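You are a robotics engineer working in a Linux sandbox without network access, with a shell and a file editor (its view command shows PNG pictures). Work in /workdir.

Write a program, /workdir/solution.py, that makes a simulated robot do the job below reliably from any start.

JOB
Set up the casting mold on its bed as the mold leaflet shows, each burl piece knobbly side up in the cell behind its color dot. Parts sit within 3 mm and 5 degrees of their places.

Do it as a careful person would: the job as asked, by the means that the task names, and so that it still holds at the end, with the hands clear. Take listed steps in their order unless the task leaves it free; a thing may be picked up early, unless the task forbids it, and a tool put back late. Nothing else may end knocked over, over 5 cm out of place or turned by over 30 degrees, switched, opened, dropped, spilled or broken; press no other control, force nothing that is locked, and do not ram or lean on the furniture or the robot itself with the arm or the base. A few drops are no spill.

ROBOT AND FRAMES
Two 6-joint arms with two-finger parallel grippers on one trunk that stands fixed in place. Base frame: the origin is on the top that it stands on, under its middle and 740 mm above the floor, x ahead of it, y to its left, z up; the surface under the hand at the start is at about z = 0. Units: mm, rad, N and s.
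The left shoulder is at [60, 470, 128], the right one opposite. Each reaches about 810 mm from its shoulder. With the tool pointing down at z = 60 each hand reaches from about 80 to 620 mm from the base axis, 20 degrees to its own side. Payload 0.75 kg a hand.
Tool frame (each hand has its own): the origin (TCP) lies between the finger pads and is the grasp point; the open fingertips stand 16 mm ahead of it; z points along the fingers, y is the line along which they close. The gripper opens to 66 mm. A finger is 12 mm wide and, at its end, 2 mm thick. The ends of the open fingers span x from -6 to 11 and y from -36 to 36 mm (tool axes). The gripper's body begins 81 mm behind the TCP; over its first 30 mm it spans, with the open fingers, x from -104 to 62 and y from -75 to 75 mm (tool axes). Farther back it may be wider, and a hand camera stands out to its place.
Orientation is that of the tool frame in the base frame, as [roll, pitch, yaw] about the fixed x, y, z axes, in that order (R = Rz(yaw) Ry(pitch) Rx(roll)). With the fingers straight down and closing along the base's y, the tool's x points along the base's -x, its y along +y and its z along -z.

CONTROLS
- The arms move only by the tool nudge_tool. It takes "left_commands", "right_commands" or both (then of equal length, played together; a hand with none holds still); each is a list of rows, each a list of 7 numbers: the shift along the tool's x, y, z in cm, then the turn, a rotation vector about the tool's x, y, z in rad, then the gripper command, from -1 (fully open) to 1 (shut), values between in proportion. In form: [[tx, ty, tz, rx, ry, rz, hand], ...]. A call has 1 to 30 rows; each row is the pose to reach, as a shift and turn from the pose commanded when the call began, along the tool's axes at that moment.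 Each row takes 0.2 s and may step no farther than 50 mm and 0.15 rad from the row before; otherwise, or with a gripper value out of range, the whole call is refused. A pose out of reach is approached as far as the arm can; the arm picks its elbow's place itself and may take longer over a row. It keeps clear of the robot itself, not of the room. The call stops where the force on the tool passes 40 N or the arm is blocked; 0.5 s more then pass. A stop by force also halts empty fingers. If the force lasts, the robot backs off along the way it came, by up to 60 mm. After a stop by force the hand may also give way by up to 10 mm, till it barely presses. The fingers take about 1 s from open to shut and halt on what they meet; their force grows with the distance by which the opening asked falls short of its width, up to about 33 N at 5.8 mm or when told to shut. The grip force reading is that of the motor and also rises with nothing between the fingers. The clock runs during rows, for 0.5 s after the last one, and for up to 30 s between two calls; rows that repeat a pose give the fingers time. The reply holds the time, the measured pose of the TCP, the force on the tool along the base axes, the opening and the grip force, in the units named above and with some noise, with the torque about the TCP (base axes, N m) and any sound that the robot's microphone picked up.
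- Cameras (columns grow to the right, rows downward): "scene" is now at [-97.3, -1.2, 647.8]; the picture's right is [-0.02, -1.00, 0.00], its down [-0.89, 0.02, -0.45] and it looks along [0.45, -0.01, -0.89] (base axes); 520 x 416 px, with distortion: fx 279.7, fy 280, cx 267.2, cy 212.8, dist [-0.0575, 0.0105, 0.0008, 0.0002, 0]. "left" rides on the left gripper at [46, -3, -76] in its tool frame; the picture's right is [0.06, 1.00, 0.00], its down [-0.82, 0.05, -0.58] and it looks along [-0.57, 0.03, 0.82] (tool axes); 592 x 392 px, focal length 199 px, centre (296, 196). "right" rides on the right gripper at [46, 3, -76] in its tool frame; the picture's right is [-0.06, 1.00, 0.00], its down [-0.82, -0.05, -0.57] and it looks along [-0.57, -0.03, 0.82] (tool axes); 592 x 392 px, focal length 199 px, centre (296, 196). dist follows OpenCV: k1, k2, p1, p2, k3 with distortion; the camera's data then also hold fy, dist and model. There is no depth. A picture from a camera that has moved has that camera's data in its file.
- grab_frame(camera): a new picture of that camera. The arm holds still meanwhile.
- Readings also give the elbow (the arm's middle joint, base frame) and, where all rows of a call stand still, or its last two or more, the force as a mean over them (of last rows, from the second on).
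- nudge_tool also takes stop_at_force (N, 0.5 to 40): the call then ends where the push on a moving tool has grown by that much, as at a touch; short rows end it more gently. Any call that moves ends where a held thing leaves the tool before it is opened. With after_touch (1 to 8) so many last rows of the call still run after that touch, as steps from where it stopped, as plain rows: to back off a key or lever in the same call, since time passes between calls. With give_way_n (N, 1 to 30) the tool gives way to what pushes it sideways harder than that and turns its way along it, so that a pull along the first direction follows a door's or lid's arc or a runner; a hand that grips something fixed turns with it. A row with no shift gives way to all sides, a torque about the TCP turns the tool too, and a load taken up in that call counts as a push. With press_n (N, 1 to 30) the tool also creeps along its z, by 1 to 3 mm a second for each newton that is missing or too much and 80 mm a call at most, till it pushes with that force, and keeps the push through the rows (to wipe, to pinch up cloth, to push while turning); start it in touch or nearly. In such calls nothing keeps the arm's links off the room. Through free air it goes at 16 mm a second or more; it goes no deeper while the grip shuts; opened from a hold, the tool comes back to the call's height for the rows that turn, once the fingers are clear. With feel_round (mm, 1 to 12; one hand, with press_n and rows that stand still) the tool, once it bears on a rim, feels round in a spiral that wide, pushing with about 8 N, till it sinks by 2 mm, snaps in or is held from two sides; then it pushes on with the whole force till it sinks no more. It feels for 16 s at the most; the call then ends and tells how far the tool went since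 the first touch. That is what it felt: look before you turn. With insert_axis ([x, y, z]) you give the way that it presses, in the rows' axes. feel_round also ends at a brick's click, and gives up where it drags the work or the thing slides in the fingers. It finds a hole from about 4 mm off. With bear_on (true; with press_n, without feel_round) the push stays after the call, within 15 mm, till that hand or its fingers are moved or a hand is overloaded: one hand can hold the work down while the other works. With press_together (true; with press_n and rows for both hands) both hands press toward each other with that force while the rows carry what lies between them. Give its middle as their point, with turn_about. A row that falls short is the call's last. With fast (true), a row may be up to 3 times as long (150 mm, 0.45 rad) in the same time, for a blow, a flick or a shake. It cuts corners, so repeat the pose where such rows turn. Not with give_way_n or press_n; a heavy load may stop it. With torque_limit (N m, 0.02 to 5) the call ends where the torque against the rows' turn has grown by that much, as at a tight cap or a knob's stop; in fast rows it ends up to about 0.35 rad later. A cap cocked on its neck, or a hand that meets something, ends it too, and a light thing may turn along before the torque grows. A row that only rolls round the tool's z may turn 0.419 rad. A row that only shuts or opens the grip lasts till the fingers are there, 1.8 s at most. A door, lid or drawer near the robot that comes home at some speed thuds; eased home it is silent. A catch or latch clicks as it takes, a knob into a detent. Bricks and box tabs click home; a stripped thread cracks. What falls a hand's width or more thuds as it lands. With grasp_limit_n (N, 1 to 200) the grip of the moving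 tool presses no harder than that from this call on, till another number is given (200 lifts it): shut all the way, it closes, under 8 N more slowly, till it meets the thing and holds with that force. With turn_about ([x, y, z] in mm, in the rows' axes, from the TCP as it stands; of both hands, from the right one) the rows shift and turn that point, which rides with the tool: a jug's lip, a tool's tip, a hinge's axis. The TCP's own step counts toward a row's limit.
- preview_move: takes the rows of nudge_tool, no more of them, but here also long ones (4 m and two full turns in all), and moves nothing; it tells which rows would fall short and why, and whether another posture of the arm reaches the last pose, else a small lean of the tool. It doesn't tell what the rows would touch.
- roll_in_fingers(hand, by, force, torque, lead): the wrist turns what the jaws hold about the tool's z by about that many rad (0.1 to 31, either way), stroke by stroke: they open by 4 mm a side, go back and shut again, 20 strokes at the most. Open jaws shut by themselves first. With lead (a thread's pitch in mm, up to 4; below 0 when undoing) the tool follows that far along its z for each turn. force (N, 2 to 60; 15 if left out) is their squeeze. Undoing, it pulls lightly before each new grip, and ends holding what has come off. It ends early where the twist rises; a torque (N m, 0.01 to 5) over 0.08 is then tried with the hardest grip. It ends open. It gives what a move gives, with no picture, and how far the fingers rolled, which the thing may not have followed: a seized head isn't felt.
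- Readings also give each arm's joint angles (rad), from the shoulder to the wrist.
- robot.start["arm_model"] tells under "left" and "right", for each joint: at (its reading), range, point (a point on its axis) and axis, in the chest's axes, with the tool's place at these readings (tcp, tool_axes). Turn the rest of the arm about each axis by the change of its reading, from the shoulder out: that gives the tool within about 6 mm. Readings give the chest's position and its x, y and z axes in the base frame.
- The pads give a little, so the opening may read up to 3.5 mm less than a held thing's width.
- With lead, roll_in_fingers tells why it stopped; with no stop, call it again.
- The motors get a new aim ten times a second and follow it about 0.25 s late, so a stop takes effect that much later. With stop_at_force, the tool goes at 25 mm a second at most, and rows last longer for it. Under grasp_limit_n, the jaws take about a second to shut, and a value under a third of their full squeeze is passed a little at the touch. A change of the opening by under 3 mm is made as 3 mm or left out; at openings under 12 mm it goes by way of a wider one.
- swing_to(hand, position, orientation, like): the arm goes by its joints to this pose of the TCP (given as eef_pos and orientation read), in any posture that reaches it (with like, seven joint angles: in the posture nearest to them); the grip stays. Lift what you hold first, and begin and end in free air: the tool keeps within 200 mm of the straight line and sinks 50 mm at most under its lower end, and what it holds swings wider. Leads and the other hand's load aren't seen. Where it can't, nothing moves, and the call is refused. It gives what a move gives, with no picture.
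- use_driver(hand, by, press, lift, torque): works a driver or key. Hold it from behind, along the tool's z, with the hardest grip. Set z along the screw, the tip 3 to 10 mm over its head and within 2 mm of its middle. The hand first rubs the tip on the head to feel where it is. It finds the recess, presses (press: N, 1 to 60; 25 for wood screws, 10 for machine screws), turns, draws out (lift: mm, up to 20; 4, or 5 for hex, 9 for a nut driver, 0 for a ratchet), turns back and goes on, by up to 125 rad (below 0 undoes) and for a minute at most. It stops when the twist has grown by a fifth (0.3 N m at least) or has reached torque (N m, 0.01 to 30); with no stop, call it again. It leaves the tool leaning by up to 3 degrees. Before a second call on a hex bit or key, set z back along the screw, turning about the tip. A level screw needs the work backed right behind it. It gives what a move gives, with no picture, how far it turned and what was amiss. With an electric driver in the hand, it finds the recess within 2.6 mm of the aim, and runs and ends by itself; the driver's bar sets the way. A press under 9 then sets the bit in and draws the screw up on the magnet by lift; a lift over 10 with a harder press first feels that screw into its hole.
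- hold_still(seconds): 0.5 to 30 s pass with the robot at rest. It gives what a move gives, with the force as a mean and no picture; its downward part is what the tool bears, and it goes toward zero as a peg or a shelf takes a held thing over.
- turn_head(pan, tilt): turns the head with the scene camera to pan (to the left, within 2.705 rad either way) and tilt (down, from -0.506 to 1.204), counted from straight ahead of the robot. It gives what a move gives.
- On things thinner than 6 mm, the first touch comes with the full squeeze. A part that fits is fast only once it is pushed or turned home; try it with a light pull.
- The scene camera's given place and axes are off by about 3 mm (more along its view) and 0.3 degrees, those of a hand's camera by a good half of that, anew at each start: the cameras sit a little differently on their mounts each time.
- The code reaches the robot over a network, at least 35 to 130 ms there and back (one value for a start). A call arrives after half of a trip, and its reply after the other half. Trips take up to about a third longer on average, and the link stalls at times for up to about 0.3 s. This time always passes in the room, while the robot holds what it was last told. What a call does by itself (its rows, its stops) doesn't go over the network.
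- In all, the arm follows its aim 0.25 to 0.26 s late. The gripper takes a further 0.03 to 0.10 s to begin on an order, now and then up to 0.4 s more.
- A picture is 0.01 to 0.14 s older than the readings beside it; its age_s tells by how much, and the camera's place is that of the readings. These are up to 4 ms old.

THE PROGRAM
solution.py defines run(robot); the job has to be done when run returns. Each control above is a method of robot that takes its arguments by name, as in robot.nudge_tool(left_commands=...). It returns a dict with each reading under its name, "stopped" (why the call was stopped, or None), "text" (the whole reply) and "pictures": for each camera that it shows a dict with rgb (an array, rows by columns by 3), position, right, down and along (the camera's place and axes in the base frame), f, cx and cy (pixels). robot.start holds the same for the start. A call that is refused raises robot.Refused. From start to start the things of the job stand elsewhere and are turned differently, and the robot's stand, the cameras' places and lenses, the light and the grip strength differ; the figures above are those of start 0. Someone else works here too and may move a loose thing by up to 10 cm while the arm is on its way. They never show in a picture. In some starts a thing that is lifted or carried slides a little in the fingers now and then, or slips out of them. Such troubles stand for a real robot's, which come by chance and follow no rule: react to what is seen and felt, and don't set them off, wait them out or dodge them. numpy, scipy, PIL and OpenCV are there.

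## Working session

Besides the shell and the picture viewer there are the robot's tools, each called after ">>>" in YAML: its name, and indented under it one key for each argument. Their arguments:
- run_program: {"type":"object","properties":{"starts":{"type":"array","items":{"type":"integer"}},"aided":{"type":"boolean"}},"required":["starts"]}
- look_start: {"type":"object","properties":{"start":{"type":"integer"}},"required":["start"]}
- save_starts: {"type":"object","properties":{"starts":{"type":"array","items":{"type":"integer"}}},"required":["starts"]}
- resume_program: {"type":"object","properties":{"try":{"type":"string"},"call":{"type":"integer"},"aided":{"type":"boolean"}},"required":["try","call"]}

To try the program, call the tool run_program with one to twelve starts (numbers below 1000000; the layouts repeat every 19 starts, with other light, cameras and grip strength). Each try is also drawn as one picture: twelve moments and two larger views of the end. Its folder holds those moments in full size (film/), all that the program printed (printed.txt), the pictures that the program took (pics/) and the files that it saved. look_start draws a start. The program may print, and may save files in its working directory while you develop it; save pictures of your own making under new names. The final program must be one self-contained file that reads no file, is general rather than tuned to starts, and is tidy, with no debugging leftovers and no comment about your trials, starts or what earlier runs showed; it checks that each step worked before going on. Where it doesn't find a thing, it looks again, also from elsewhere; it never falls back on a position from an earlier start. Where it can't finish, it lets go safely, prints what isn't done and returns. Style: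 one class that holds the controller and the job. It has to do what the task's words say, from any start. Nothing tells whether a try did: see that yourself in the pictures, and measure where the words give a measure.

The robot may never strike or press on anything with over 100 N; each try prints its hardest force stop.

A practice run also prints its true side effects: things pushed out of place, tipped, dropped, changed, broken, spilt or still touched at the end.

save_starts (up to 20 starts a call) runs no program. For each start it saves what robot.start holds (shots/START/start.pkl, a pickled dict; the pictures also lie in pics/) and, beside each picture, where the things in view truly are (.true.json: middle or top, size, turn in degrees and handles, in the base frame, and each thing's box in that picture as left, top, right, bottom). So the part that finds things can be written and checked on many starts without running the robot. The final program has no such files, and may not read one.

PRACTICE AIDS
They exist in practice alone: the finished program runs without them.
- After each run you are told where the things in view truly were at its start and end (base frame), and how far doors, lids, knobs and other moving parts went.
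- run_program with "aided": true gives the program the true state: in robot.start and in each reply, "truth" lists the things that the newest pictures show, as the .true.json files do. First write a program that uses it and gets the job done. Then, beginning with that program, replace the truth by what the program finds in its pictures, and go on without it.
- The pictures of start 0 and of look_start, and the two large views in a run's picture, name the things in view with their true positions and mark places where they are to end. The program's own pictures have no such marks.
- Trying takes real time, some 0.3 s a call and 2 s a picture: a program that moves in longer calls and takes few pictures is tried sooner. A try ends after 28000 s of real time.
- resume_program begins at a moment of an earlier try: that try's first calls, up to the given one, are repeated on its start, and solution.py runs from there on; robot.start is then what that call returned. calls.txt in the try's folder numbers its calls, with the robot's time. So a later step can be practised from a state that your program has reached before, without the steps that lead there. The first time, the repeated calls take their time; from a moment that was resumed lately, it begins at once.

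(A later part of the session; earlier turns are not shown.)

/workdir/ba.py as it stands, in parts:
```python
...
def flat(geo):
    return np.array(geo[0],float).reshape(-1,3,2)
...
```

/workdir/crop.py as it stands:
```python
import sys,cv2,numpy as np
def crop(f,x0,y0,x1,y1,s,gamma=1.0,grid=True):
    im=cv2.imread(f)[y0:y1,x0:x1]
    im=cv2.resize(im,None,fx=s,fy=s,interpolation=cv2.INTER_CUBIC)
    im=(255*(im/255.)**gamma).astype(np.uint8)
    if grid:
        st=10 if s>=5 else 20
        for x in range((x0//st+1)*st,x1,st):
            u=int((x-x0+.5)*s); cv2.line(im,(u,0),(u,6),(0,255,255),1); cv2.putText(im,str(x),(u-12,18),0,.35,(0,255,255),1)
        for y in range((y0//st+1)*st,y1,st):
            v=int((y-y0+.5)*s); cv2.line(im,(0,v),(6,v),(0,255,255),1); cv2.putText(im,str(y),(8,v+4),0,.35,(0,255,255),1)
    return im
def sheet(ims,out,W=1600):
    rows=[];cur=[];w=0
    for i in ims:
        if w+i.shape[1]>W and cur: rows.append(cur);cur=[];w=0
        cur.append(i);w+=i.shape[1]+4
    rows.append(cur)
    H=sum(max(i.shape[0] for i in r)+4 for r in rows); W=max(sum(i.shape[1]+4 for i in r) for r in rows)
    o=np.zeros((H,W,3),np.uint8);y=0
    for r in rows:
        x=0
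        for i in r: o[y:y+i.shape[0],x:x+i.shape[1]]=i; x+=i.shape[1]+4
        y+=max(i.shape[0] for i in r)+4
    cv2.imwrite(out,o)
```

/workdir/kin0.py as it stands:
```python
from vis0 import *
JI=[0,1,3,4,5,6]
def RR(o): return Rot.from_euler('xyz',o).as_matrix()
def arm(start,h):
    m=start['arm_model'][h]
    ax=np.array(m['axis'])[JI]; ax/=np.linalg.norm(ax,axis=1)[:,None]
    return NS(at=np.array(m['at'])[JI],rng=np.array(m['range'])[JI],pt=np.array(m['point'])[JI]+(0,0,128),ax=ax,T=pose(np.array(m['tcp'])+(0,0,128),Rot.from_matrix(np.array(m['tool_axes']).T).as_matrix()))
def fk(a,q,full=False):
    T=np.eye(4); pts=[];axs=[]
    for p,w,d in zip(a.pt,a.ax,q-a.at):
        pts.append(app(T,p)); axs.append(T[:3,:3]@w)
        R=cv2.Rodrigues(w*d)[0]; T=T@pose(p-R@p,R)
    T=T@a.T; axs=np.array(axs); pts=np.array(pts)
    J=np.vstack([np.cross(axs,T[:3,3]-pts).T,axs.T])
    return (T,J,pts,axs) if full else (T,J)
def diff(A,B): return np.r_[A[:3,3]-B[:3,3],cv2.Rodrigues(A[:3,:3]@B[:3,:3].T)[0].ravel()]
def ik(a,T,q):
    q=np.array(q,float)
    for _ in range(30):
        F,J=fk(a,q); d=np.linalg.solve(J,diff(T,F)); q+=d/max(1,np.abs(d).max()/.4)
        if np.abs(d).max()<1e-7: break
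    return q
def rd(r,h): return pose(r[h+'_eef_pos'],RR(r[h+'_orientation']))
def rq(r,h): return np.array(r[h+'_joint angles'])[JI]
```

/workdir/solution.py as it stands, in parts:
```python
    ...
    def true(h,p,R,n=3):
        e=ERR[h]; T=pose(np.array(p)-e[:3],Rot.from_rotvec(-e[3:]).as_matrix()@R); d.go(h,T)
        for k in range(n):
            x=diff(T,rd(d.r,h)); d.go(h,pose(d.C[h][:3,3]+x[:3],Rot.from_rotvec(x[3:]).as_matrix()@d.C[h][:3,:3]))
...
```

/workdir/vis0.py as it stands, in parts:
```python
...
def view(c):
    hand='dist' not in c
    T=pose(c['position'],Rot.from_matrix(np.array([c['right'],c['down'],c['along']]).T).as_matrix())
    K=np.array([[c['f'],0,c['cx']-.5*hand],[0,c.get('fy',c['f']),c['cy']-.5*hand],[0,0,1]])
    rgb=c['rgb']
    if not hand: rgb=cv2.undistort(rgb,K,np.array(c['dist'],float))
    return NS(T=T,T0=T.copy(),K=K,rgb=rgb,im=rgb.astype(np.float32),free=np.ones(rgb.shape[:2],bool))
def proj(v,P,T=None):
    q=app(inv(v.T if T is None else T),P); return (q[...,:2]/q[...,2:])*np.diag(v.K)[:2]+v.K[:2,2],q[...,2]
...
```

View /workdir/tmp/a.png

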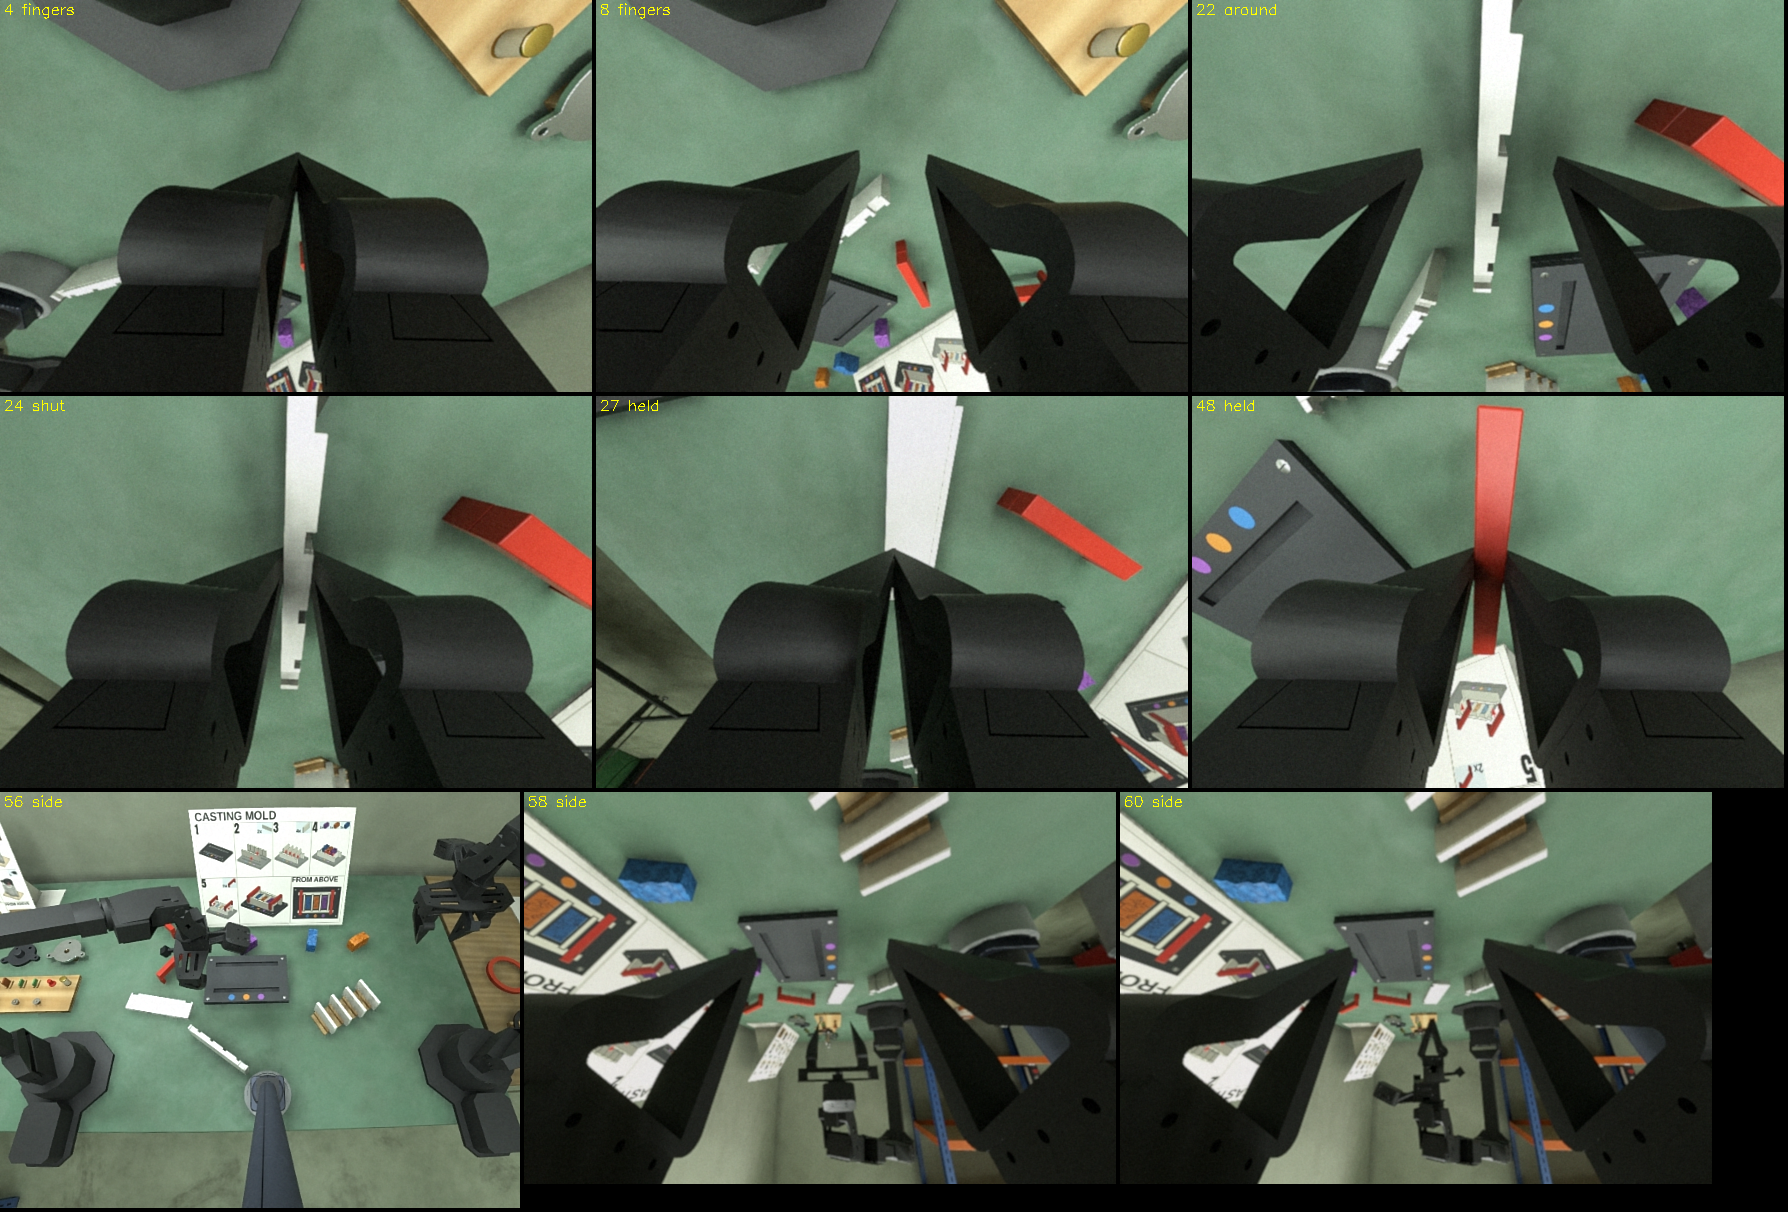

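View /workdir/tmp/b.png

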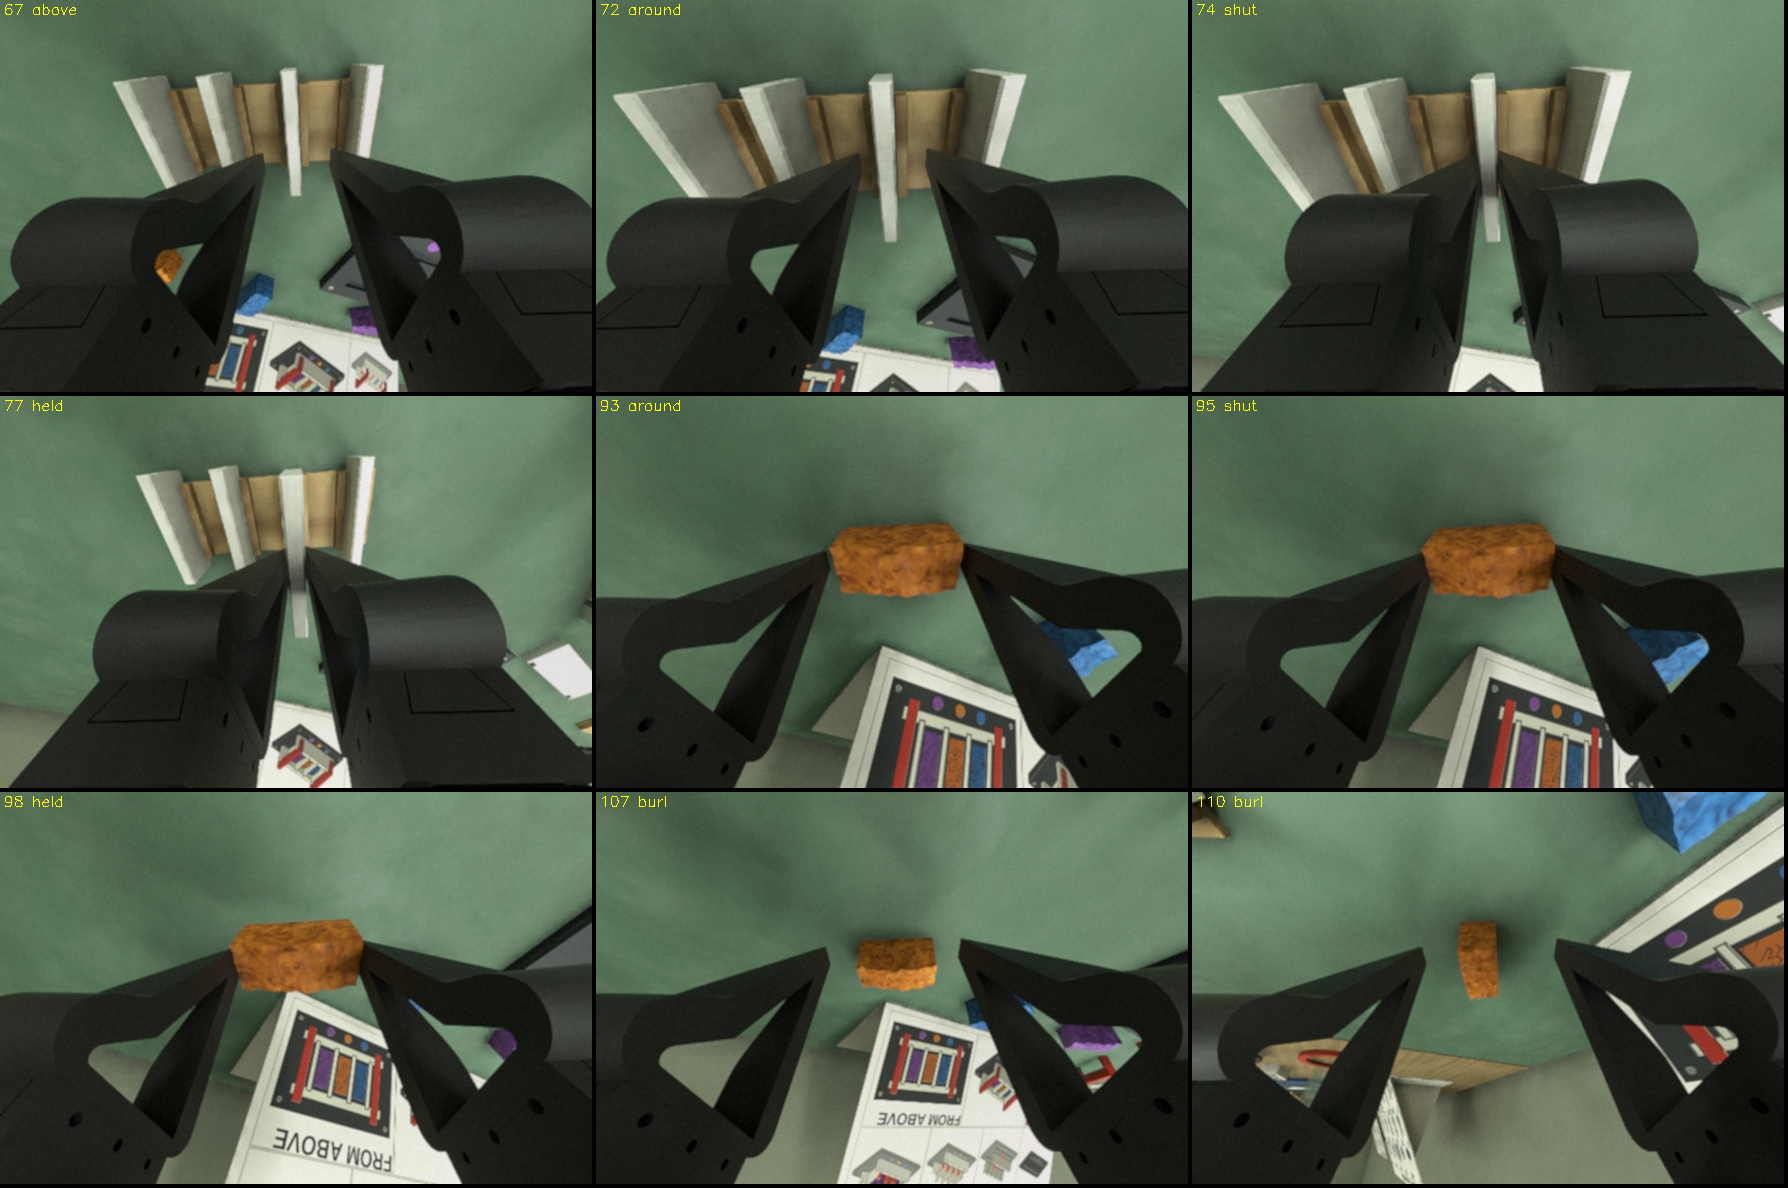

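```bash
cd /workdir
cat > t9.py <<'EOF'
from dev0 import *
from crop import sheet,crop
st,L=pickle.load(open('runs/007_start0/log.pkl','rb'))
fs=[]
for i in (4,8,12,60):
    c=list(L[i]['r']['pictures'].values())[0]; cv2.imwrite(f'tmp/f{i}.png',c['rgb'][...,::-1])
sheet([crop('tmp/f4.png',100,140,330,392,2.6,.5),crop('tmp/f8.png',0,140,300,392,2.6,.5),crop('tmp/f12.png',0,140,250,392,2.6,.5),crop('tmp/f60.png',240,215,380,350,4.8,.6)],'tmp/a.png',1500)
EOF
python3 t9.py
cat > t10.py <<'EOF'
from t5 import *
def norm(rgb):
    im=rgb.astype(np.float32); r,g,b=np.moveaxis(im,2,0); m=(g>r*1.15)&(g>b*1.08)&(g>50)
    med=np.median(im[m],0); return im*(np.array([95,130,105])/med),med,m.mean()
names={'slotted side wall':'wall','red clamp yoke':'yoke','blue burl piece':'blue','orange burl piece':'orange','purple burl piece':'purple'}
out={}
for s in range(19):
    st=pickle.load(open(f'shots/{s}/start.pkl','rb'))
    v=view(st['pictures']['scene']); im,med,fr=norm(v.rgb)
    print(s,med,round(fr,2),*[norm(st['pictures'][h]['rgb'])[1] for h in ('left','right')])
    for t in json.load(open(f'shots/{s}/pics/000_scene.true.json'))['things']:
        if t['name'] in names:
            u=proj(v,np.array(t['centre'][:2]+[t['foot_top_z'][1]-2]))[0].round().astype(int)
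            out.setdefault(names[t['name']],[]).append(im[u[1],u[0]])
for k,x in out.items(): print(k,np.percentile(x,[15,50,85],axis=0).round().tolist())
EOF
python3 t10.py
```

```text
0 [109. 143. 118.] 0.37 [103. 132. 107.] [ 97. 125.  98.]
1 [ 88. 114.  84.] 0.41 [103. 131.  98.] [116. 143. 103.]
2 [105. 136. 106.] 0.33 [ 99. 129. 107.] [139. 181. 139.]
3 [100. 135. 108.] 0.27 [ 95. 121.  94.] [ 95. 123.  96.]
4 [102. 131. 100.] 0.42 [ 83. 110.  87.] [105. 132.  98.]
5 [121. 153. 112.] 0.43 [105. 135. 100.] [126. 164. 126.]
6 [124. 151. 113.] 0.38 [ 99. 133. 104.] [131. 157. 118.]
7 [ 83. 108.  79.] 0.38 [ 88. 117.  87.] [104. 139. 105.]
8 [113. 148. 111.] 0.34 [ 80. 112.  86.] [122. 147. 104.]
9 [104. 133. 100.] 0.37 [ 79. 103.  80.] [118. 146. 109.]
10 [105. 143. 108.] 0.42 [137. 174. 132.] [144. 182. 138.]
11 [100. 134. 107.] 0.36 [ 98. 129. 101.] [124. 161. 126.]
12 [ 91. 119.  95.] 0.33 [ 85. 114.  91.] [ 95. 127. 100.]
13 [ 95. 119.  91.] 0.4 [ 79. 103.  82.] [113. 143. 112.]
14 [ 99. 126.  95.] 0.38 [110. 141. 110.] [107. 136. 102.]
15 [101. 124.  96.] 0.3 [111. 134. 105.] [113. 140. 109.]
16 [100. 129.  96.] 0.25 [125. 159. 120.] [112. 143. 106.]
17 [115. 146. 104.] 0.29 [116. 149. 112.] [113. 145. 112.]
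18 [128. 164. 133.] 0.38 [104. 124.  92.] [ 94. 122.  97.]
wall [[197.0, 217.0, 225.0], [225.0, 239.0, 242.0], [239.0, 265.0, 258.0]]
yoke [[159.0, 66.0, 49.0], [185.0, 73.0, 56.0], [202.0, 84.0, 67.0]]
blue [[62.0, 117.0, 168.0], [66.0, 124.0, 179.0], [72.0, 131.0, 187.0]]
orange [[175.0, 117.0, 49.0], [188.0, 127.0, 55.0], [202.0, 137.0, 61.0]]
purple [[123.0, 83.0, 159.0], [127.0, 89.0, 165.0], [137.0, 94.0, 178.0]]
```

View /workdir/tmp/a.png

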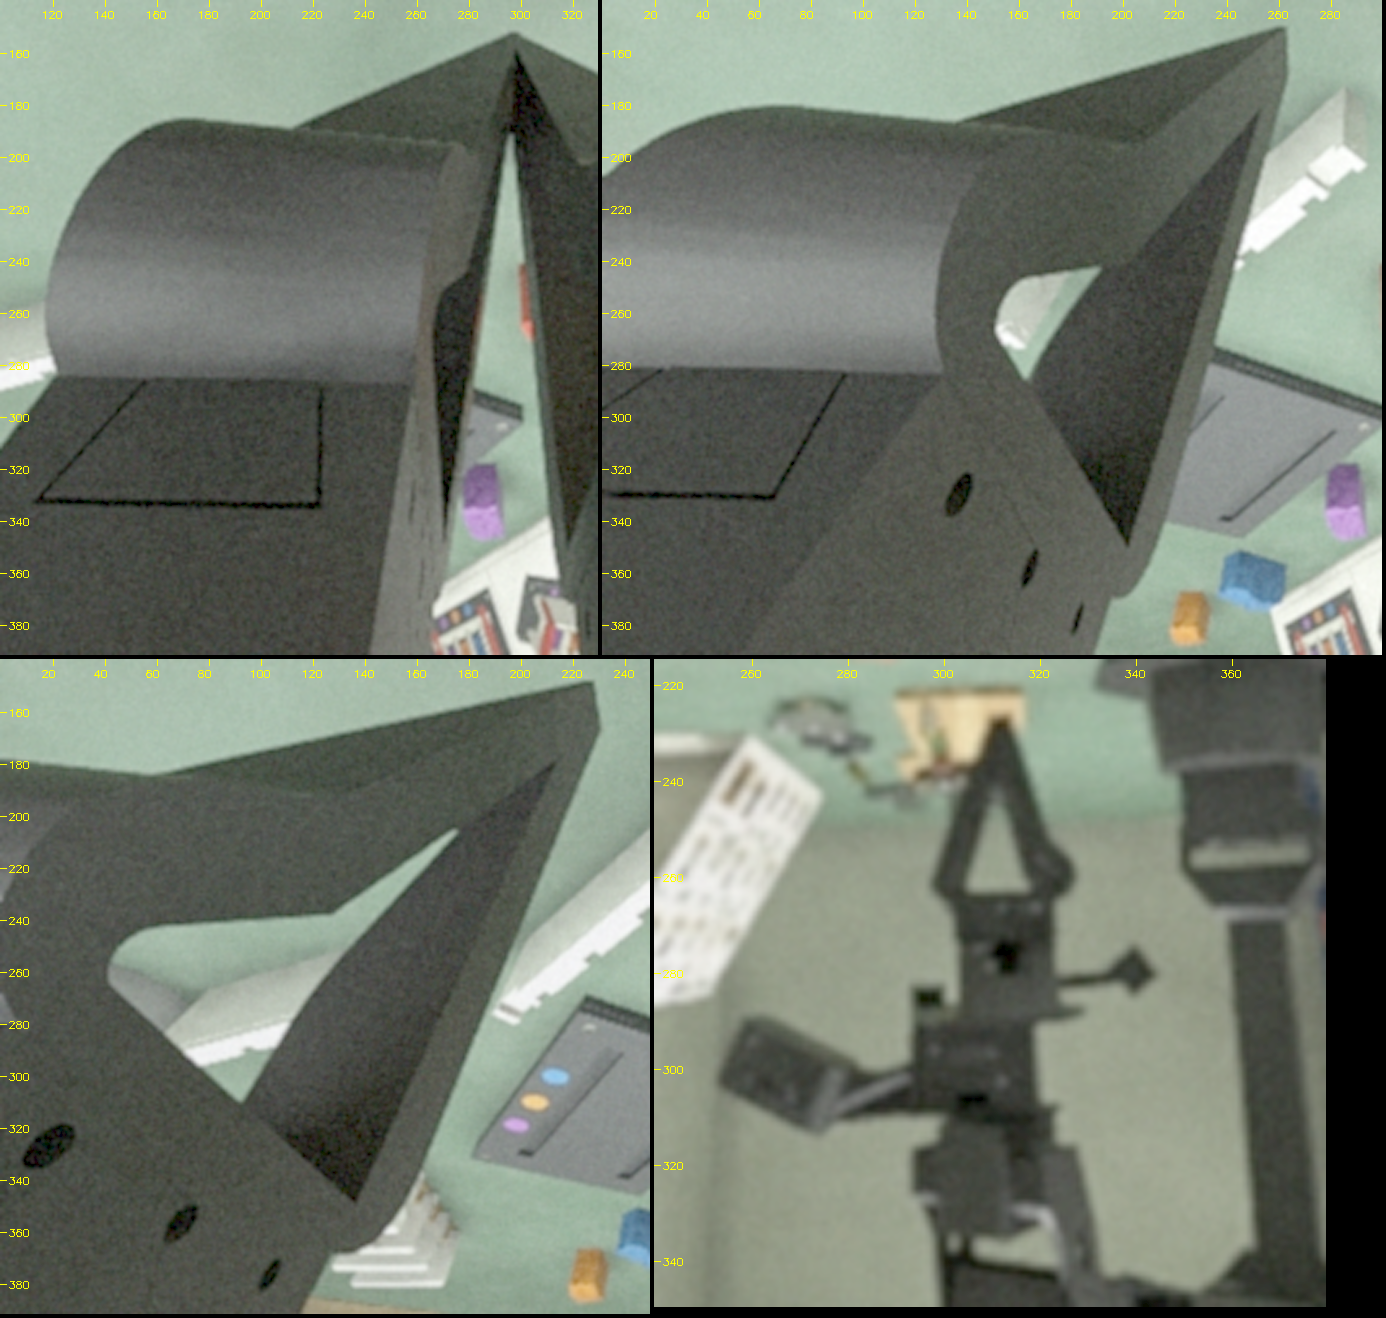

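```bash
cd /workdir; ls; wc -l *.py
```

```text
__pycache__
ba.py
crop.py
dev0.py
kin0.py
mont.py
pics
plot.py
runs
shots
solution.py
start0
t1.py
t10.py
t2.py
t3.py
t4.py
t5.py
t6.py
t7.py
t8.py
t9.py
tmp
vis0.py
   57 ba.py
   25 crop.py
   26 dev0.py
   24 kin0.py
   14 mont.py
   16 plot.py
   33 solution.py
   24 t1.py
   15 t10.py
   25 t2.py
   17 t3.py
   12 t4.py
   40 t5.py
    7 t6.py
   22 t7.py
   12 t8.py
    7 t9.py
  132 vis0.py
  508 total
```

```bash
cd /workdir; cat vis0.py; cat kin0.py; cat dev0.py
```

```text
import numpy as np, cv2
from types import SimpleNamespace as NS
from scipy.spatial.transform import Rotation as Rot
np.set_printoptions(precision=2,suppress=True,linewidth=170)
COL=dict(mat=(95,130,105),bed=(72,75,80),white=(235,235,235),red=(215,70,55),wood=(185,150,90),blue=(70,130,200),orange=(220,140,50),purple=(150,85,180),steel=(200,200,195))
def pose(p=(0,0,0),R=None,yaw=0):
    T=np.eye(4); T[:3,3]=p; T[:3,:3]=Rot.from_euler('z',yaw).as_matrix() if R is None else R; return T
def inv(T):
    return pose(-T[:3,:3].T@T[:3,3],T[:3,:3].T)
def app(T,p): return np.asarray(p)@T[:3,:3].T+T[:3,3]
def exp(d): return pose(d[:3],Rot.from_rotvec(d[3:]).as_matrix())
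def log(T): return np.r_[T[:3,3],Rot.from_matrix(T[:3,:3]).as_rotvec()]
def shape(boxes,paint,discs=(),step=2.0):
    B=np.array(boxes,float).reshape(-1,3,2)
    g=[np.unique(B[:,a]) for a in range(3)]
    mid=np.meshgrid(*[(a[1:]+a[:-1])/2 for a in g],indexing='ij')
    full=np.zeros(mid[0].shape,bool)
    for b in B: full|=np.all([(m>lo)&(m<hi) for m,(lo,hi) in zip(mid,b)],0)
    full=np.pad(full,1).astype(int)
    P=[];D=[]
    for a in range(3):
        b,c=(a+1)%3,(a+2)%3
        f=full.transpose(a,b,c)
        crease=(f[:,:-1,:-1]+f[:,1:,1:]-f[:,1:,:-1]-f[:,:-1,1:])!=0
        for j,k in zip(*np.nonzero(crease.any(0))):
            ch=np.flatnonzero(np.diff(crease[:,j,k].astype(int)))
            for lo,hi in g[a][ch].reshape(-1,2):
                n=max(1,int((hi-lo-1)/step))
                p=np.zeros((n,3)); p[:,a]=(lo+hi)/2+(np.arange(n)-(n-1)/2)*step; p[:,b]=g[b][j]; p[:,c]=g[c][k]
                P.append(p); D.append(np.tile(np.eye(3)[a],(n,1)))
    nb=sum(map(len,P)); disc=[]
    for i,(x,y,z,r,col) in enumerate(discs):
        t=np.arange(0,2*np.pi,step/r/1.5)
        P.append(np.c_[x+r*np.cos(t),y+r*np.sin(t),z+0*t]); D.append(np.c_[-np.sin(t),np.cos(t),0*t]); disc+=[(i,a) for a in t]
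    return NS(B=B,colour=np.array(COL[paint],float),discs=discs,P=np.vstack(P),D=np.vstack(D),nb=nb,disc=np.array(disc))
def view(c):
    hand='dist' not in c
    T=pose(c['position'],Rot.from_matrix(np.array([c['right'],c['down'],c['along']]).T).as_matrix())
    K=np.array([[c['f'],0,c['cx']-.5*hand],[0,c.get('fy',c['f']),c['cy']-.5*hand],[0,0,1]])
    rgb=c['rgb']
    if not hand: rgb=cv2.undistort(rgb,K,np.array(c['dist'],float))
    return NS(T=T,T0=T.copy(),K=K,rgb=rgb,im=rgb.astype(np.float32),free=np.ones(rgb.shape[:2],bool))
def proj(v,P,T=None):
    q=app(inv(v.T if T is None else T),P); return (q[...,:2]/q[...,2:])*np.diag(v.K)[:2]+v.K[:2,2],q[...,2]
def rays(v,uv): return np.c_[(uv-v.K[:2,2])/np.diag(v.K)[:2],np.ones(len(uv))]@v.T[:3,:3].T
def trace(v,uv,bodies):
    d=rays(v,uv); o=v.T[:3,3]
    t=np.where(d[:,2]<-1e-6,-o[2]/np.minimum(d[:,2],-1e-6),1e9); col=np.tile(np.array(COL['mat'],float),(len(d),1)); face=np.zeros(len(d),int)
    for n,b in enumerate(bodies):
        ol=app(inv(b.T),o); dl=d@b.T[:3,:3]; dl[np.abs(dl)<1e-9]=1e-9
        x=(b.shape.B-ol[:,None])[None]/dl[:,None,:,None]
        near=np.minimum(x[...,0],x[...,1]); far=np.maximum(x[...,0],x[...,1]).min(-1); tin=near.max(-1)
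        tin[(tin>far)|(tin<0)]=2e9
        k=tin.argmin(1); i=np.arange(len(d)); hit=np.flatnonzero(tin[i,k]<t); k=k[hit]
        t[hit]=tin[hit,k]; ax=near[hit,k].argmax(-1)
        col[hit]=b.shape.colour*np.where(ax==2,1,.55)[:,None]; face[hit]=1+3*n+ax
        p=ol+dl[hit]*t[hit,None]
        for x,y,z,r,c in b.shape.discs: col[hit[np.hypot(p[:,0]-x,p[:,1]-y)<r]]=COL[c]
    return t,col,face
def edges(v,b,bodies,gap=2.5):
    P=app(b.T,b.shape.P); uv,z=proj(v,P); tn=proj(v,P+.1*b.shape.D@b.T[:3,:3].T)[0]-uv
    h,w=v.free.shape; L=np.linalg.norm(tn,axis=1)
    i=np.flatnonzero((z>15)&(uv>3).all(1)&(uv[:,0]<w-4)&(uv[:,1]<h-4)&(L*z/v.K[0,0]>.02))
    i=i[v.free[uv[i,1].round().astype(int),uv[i,0].round().astype(int)]]
    i=i[trace(v,uv[i],bodies)[0]>z[i]-.3]
    n=tn[i][:,::-1]*(1,-1)/L[i,None]
    c=[trace(v,uv[i]+s*n,bodies)[1] for s in (-gap,-.3,.3,gap)]
    dc=c[2]-c[1]
    ok=(np.linalg.norm(dc,axis=1)>20)&(np.abs(c[0]-c[1]).sum(1)<10)&(np.abs(c[3]-c[2]).sum(1)<10)
    return NS(i=i[ok],uv=uv[i[ok]],n=n[ok],dc=dc[ok])
def search(v,e,R):
    s=np.arange(-R-1,R+1.01,.5,dtype=np.float32); t=e.n[:,::-1]*(1,-1)
    prof=0
    for k in (-1,0,1):
        p=(e.uv[:,None]+s[None,:,None]*e.n[:,None]+k*t[:,None]).astype(np.float32)
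        prof=prof+cv2.remap(v.im,p[...,0],p[...,1],cv2.INTER_CUBIC,borderMode=cv2.BORDER_REPLICATE)/3
    L=np.linalg.norm(e.dc,axis=1)
    g=np.einsum('nsc,nc->ns',prof[:,4:]-prof[:,:-4],e.dc/L[:,None]**2); s=s[2:-2]
    k=(g*np.exp(-.5*(s/R)**2))[:,1:-1].argmax(1)+1; i=np.arange(len(k))
    for _ in range(2): k=np.clip(k+np.argmax([g[i,k-1],g[i,k],g[i,k+1]],0)-1,1,len(s)-2)
    a,b,c=g[i,k-1],g[i,k],g[i,k+1]
    off=s[k]+.25*(a-c)/np.minimum(a-2*b+c,-1e-6)
    ok=(b>=a)&(b>=c)&(b>.22)
    return off,ok,b
def draw(v,bodies,s=2,box=None):
    im=cv2.resize(v.rgb[...,::-1],None,fx=s,fy=s,interpolation=cv2.INTER_CUBIC)
    for b in bodies:
        for u in edges(v,b,bodies,.4).uv: cv2.circle(im,tuple(((u+.5)*s*16-8).astype(int)),10,(0,0,255) if b.shape.colour[0]!=215 else (255,255,0),-1,cv2.LINE_AA,4)
    if box: im=im[box[1]*s:box[3]*s,box[0]*s:box[2]*s]
    return im
def jac(v,P,n,c):
    """d(normal px)/d(twist about c, world axes) when points move"""
    q=app(inv(v.T),P); f=np.diag(v.K)[:2]
    g=np.c_[n*f/q[:,2:],-(n*f*q[:,:2]).sum(1)/q[:,2]**2]@v.T[:3,:3].T
    return np.c_[g,np.cross(P-c,g)]
def fitcam(v,use,bodies,Rs=(12,12,8,8,5,5,3,3,2,2),sig=(8,8,8,.07,.07,.07)):
    for R in Rs:
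        J=[];r=[];N=0
        for b in use:
            e=edges(v,b,bodies)
            if len(e.i)==0: continue
            off,ok,_=search(v,e,R); N+=len(ok)
            J.append(-jac(v,app(b.T,b.shape.P[e.i[ok]]),e.n[ok],v.T[:3,3])); r.append(off[ok])
        J=np.vstack(J); r=np.concatenate(r); d=np.zeros(6)
        x0=np.r_[v.T[:3,3]-v.T0[:3,3],Rot.from_matrix(v.T[:3,:3]@v.T0[:3,:3].T).as_rotvec()]; W=np.diag(1/np.array(sig)**2)
        for k in range(8):
            w=1/(1+((r-J@d)/max(.4,R/(1+k)))**2)
            d=np.linalg.solve((J.T*w)@J+W,(J.T*w)@r-W@x0)
        v.T=pose(v.T[:3,3]+d[:3],Rot.from_rotvec(d[3:]).as_matrix()@v.T[:3,:3])
    res=r-J@d
    return (np.abs(res)<.7).sum(),N,np.median(np.abs(res))
def fingers(v,name,gap=66):
    g=cv2.GaussianBlur(v.rgb.max(2),(0,0),1.2)<42
    g[:135]=0
    g=cv2.morphologyEx(g.astype(np.uint8),cv2.MORPH_OPEN,np.ones((7,7)))
    v.free=cv2.dilate(g,np.ones((15,15)))==0
def bed_geo(p):
    L,W,H,F,a,b,gw,gl=p['L'],p['W'],p['H'],p['F'],p['a'],p['b'],p['gw'],p['gl']
    boxes=[(-L,L,-W,W,0,F),(-L,L,-W,a-gw,0,H),(-L,L,a+gw,b-gw,0,H),(-L,L,b+gw,W,0,H),(-L,-gl,-W,W,0,H),(gl,L,-W,W,0,H)]
    discs=[(k*p['dp'],p['dy'],H+p['dz'],p['dr'],c) for k,c in ((-1,'blue'),(0,'orange'),(1,'purple'))]
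    return boxes,'bed',discs
def wall_geo(p):
    L,T,H,N,n0,n1,sw,sd,pi=85,6,46,p['N'],p['n0'],p['n1'],p['sw'],p['sd'],p['pi']
    T=p['T']; H=p['H']
    xs=[-n0]+[k*pi+s*sw for k in (-1.5,-.5,.5,1.5) for s in (-1,1)]+[n0]
    boxes=[(-n0,n0,-T,T-sd,0,H)]+[(xs[i],xs[i+1],-T,T,0,H) for i in range(0,10,2)]+[(-L,-n0,-T,T,0,N),(n0,L,-T,T,0,N),(-L,-n1,-T,T,0,H),(n1,L,-T,T,0,H)]
    return boxes,'white',[]
def yoke_geo(p):
    return [(-p['T'],p['T'],-p['L'],p['L'],p['U'],p['H']),(-p['T'],p['T'],-p['L'],-p['I'],0,p['H']),(-p['T'],p['T'],p['I'],p['L'],0,p['H'])],'red',[]
def div_geo(p): return [(-p['T'],p['T'],-p['L'],p['L'],0,p['H'])],'white',[]
GEO=dict(bed=(bed_geo,dict(L=109,W=72,H=12,F=8,a=-38,b=44,gw=6.8,gl=85.8,dp=38,dy=-59,dr=8,dz=0)),
 wall=(wall_geo,dict(N=40,n0=65,n1=81,sw=4.8,sd=4,pi=38,T=6,H=46)),yoke=(yoke_geo,dict(T=7,L=57,U=22,H=40,I=48)),div=(div_geo,dict(T=4,L=38.5,H=40)))
from vis0 import *
JI=[0,1,3,4,5,6]
def RR(o): return Rot.from_euler('xyz',o).as_matrix()
def arm(start,h):
    m=start['arm_model'][h]
    ax=np.array(m['axis'])[JI]; ax/=np.linalg.norm(ax,axis=1)[:,None]
    return NS(at=np.array(m['at'])[JI],rng=np.array(m['range'])[JI],pt=np.array(m['point'])[JI]+(0,0,128),ax=ax,T=pose(np.array(m['tcp'])+(0,0,128),Rot.from_matrix(np.array(m['tool_axes']).T).as_matrix()))
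def fk(a,q,full=False):
    T=np.eye(4); pts=[];axs=[]
    for p,w,d in zip(a.pt,a.ax,q-a.at):
        pts.append(app(T,p)); axs.append(T[:3,:3]@w)
        R=cv2.Rodrigues(w*d)[0]; T=T@pose(p-R@p,R)
    T=T@a.T; axs=np.array(axs); pts=np.array(pts)
    J=np.vstack([np.cross(axs,T[:3,3]-pts).T,axs.T])
    return (T,J,pts,axs) if full else (T,J)
def diff(A,B): return np.r_[A[:3,3]-B[:3,3],cv2.Rodrigues(A[:3,:3]@B[:3,:3].T)[0].ravel()]
def ik(a,T,q):
    q=np.array(q,float)
    for _ in range(30):
        F,J=fk(a,q); d=np.linalg.solve(J,diff(T,F)); q+=d/max(1,np.abs(d).max()/.4)
        if np.abs(d).max()<1e-7: break
    return q
def rd(r,h): return pose(r[h+'_eef_pos'],RR(r[h+'_orientation']))
def rq(r,h): return np.array(r[h+'_joint angles'])[JI]
from kin0 import *
import pickle,time
DOWN=RR([np.pi,0,np.pi])
def Rz(a): return Rot.from_euler('z',a,degrees=True).as_matrix()
def Ry(a): return Rot.from_euler('y',a,degrees=True).as_matrix()
def Rx(a): return Rot.from_euler('x',a,degrees=True).as_matrix()
class Dev:
    def __init__(s,robot):
        s.robot=robot; s.r=robot.start; s.log=[]; s.A={h:arm(robot.start,h) for h in ('left','right')}
        s.C={h:rd(s.r,h) for h in s.A}; s.g={h:-1 for h in s.A}; s.start=robot.start
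    def rec(s,tag,h,r):
        if 'left_eef_pos' in r: s.r=r
        s.log.append(dict(tag=tag,h=h,r=r,C=s.C[h].copy(),last=s.r)); return r
    def swing(s,h,T):
        r=s.robot.swing_to(hand=h,position=list(T[:3,3]),orientation=list(Rot.from_matrix(T[:3,:3]).as_euler('xyz'))); s.C[h]=T; return s.rec('swing',h,r)
    def rows(s,h,Ts,tag='go',**kw):
        rows=[list(log(inv(s.C[h])@T)*[.1,.1,.1,1,1,1])+[s.g[h]] for T in Ts]
        r=s.robot.nudge_tool(**{h+'_commands':rows},**kw); s.C[h]=Ts[-1]
        if r['stopped']: print('STOP',r['stopped'])
        return s.rec(tag,h,r)
    def go(s,h,T,tag='go',step=30,extra=0):
        d=log(inv(s.C[h])@T); m=int(max(1,np.ceil(np.linalg.norm(d[:3])/step),np.ceil(np.linalg.norm(d[3:])/.13)))
        return s.rows(h,[s.C[h]@exp(d*(i+1)/m) for i in range(m)]+[T]*extra,tag)
    def hold(s,h,t,tag='hold'): return s.rec(tag,h,s.robot.hold_still(seconds=t))
    def pic(s,h,tag='pic',cam=None): return s.rec(tag,h,s.robot.grab_frame(camera=cam or h))
    def save(s): pickle.dump((s.start,s.log),open('log.pkl','wb'))
```

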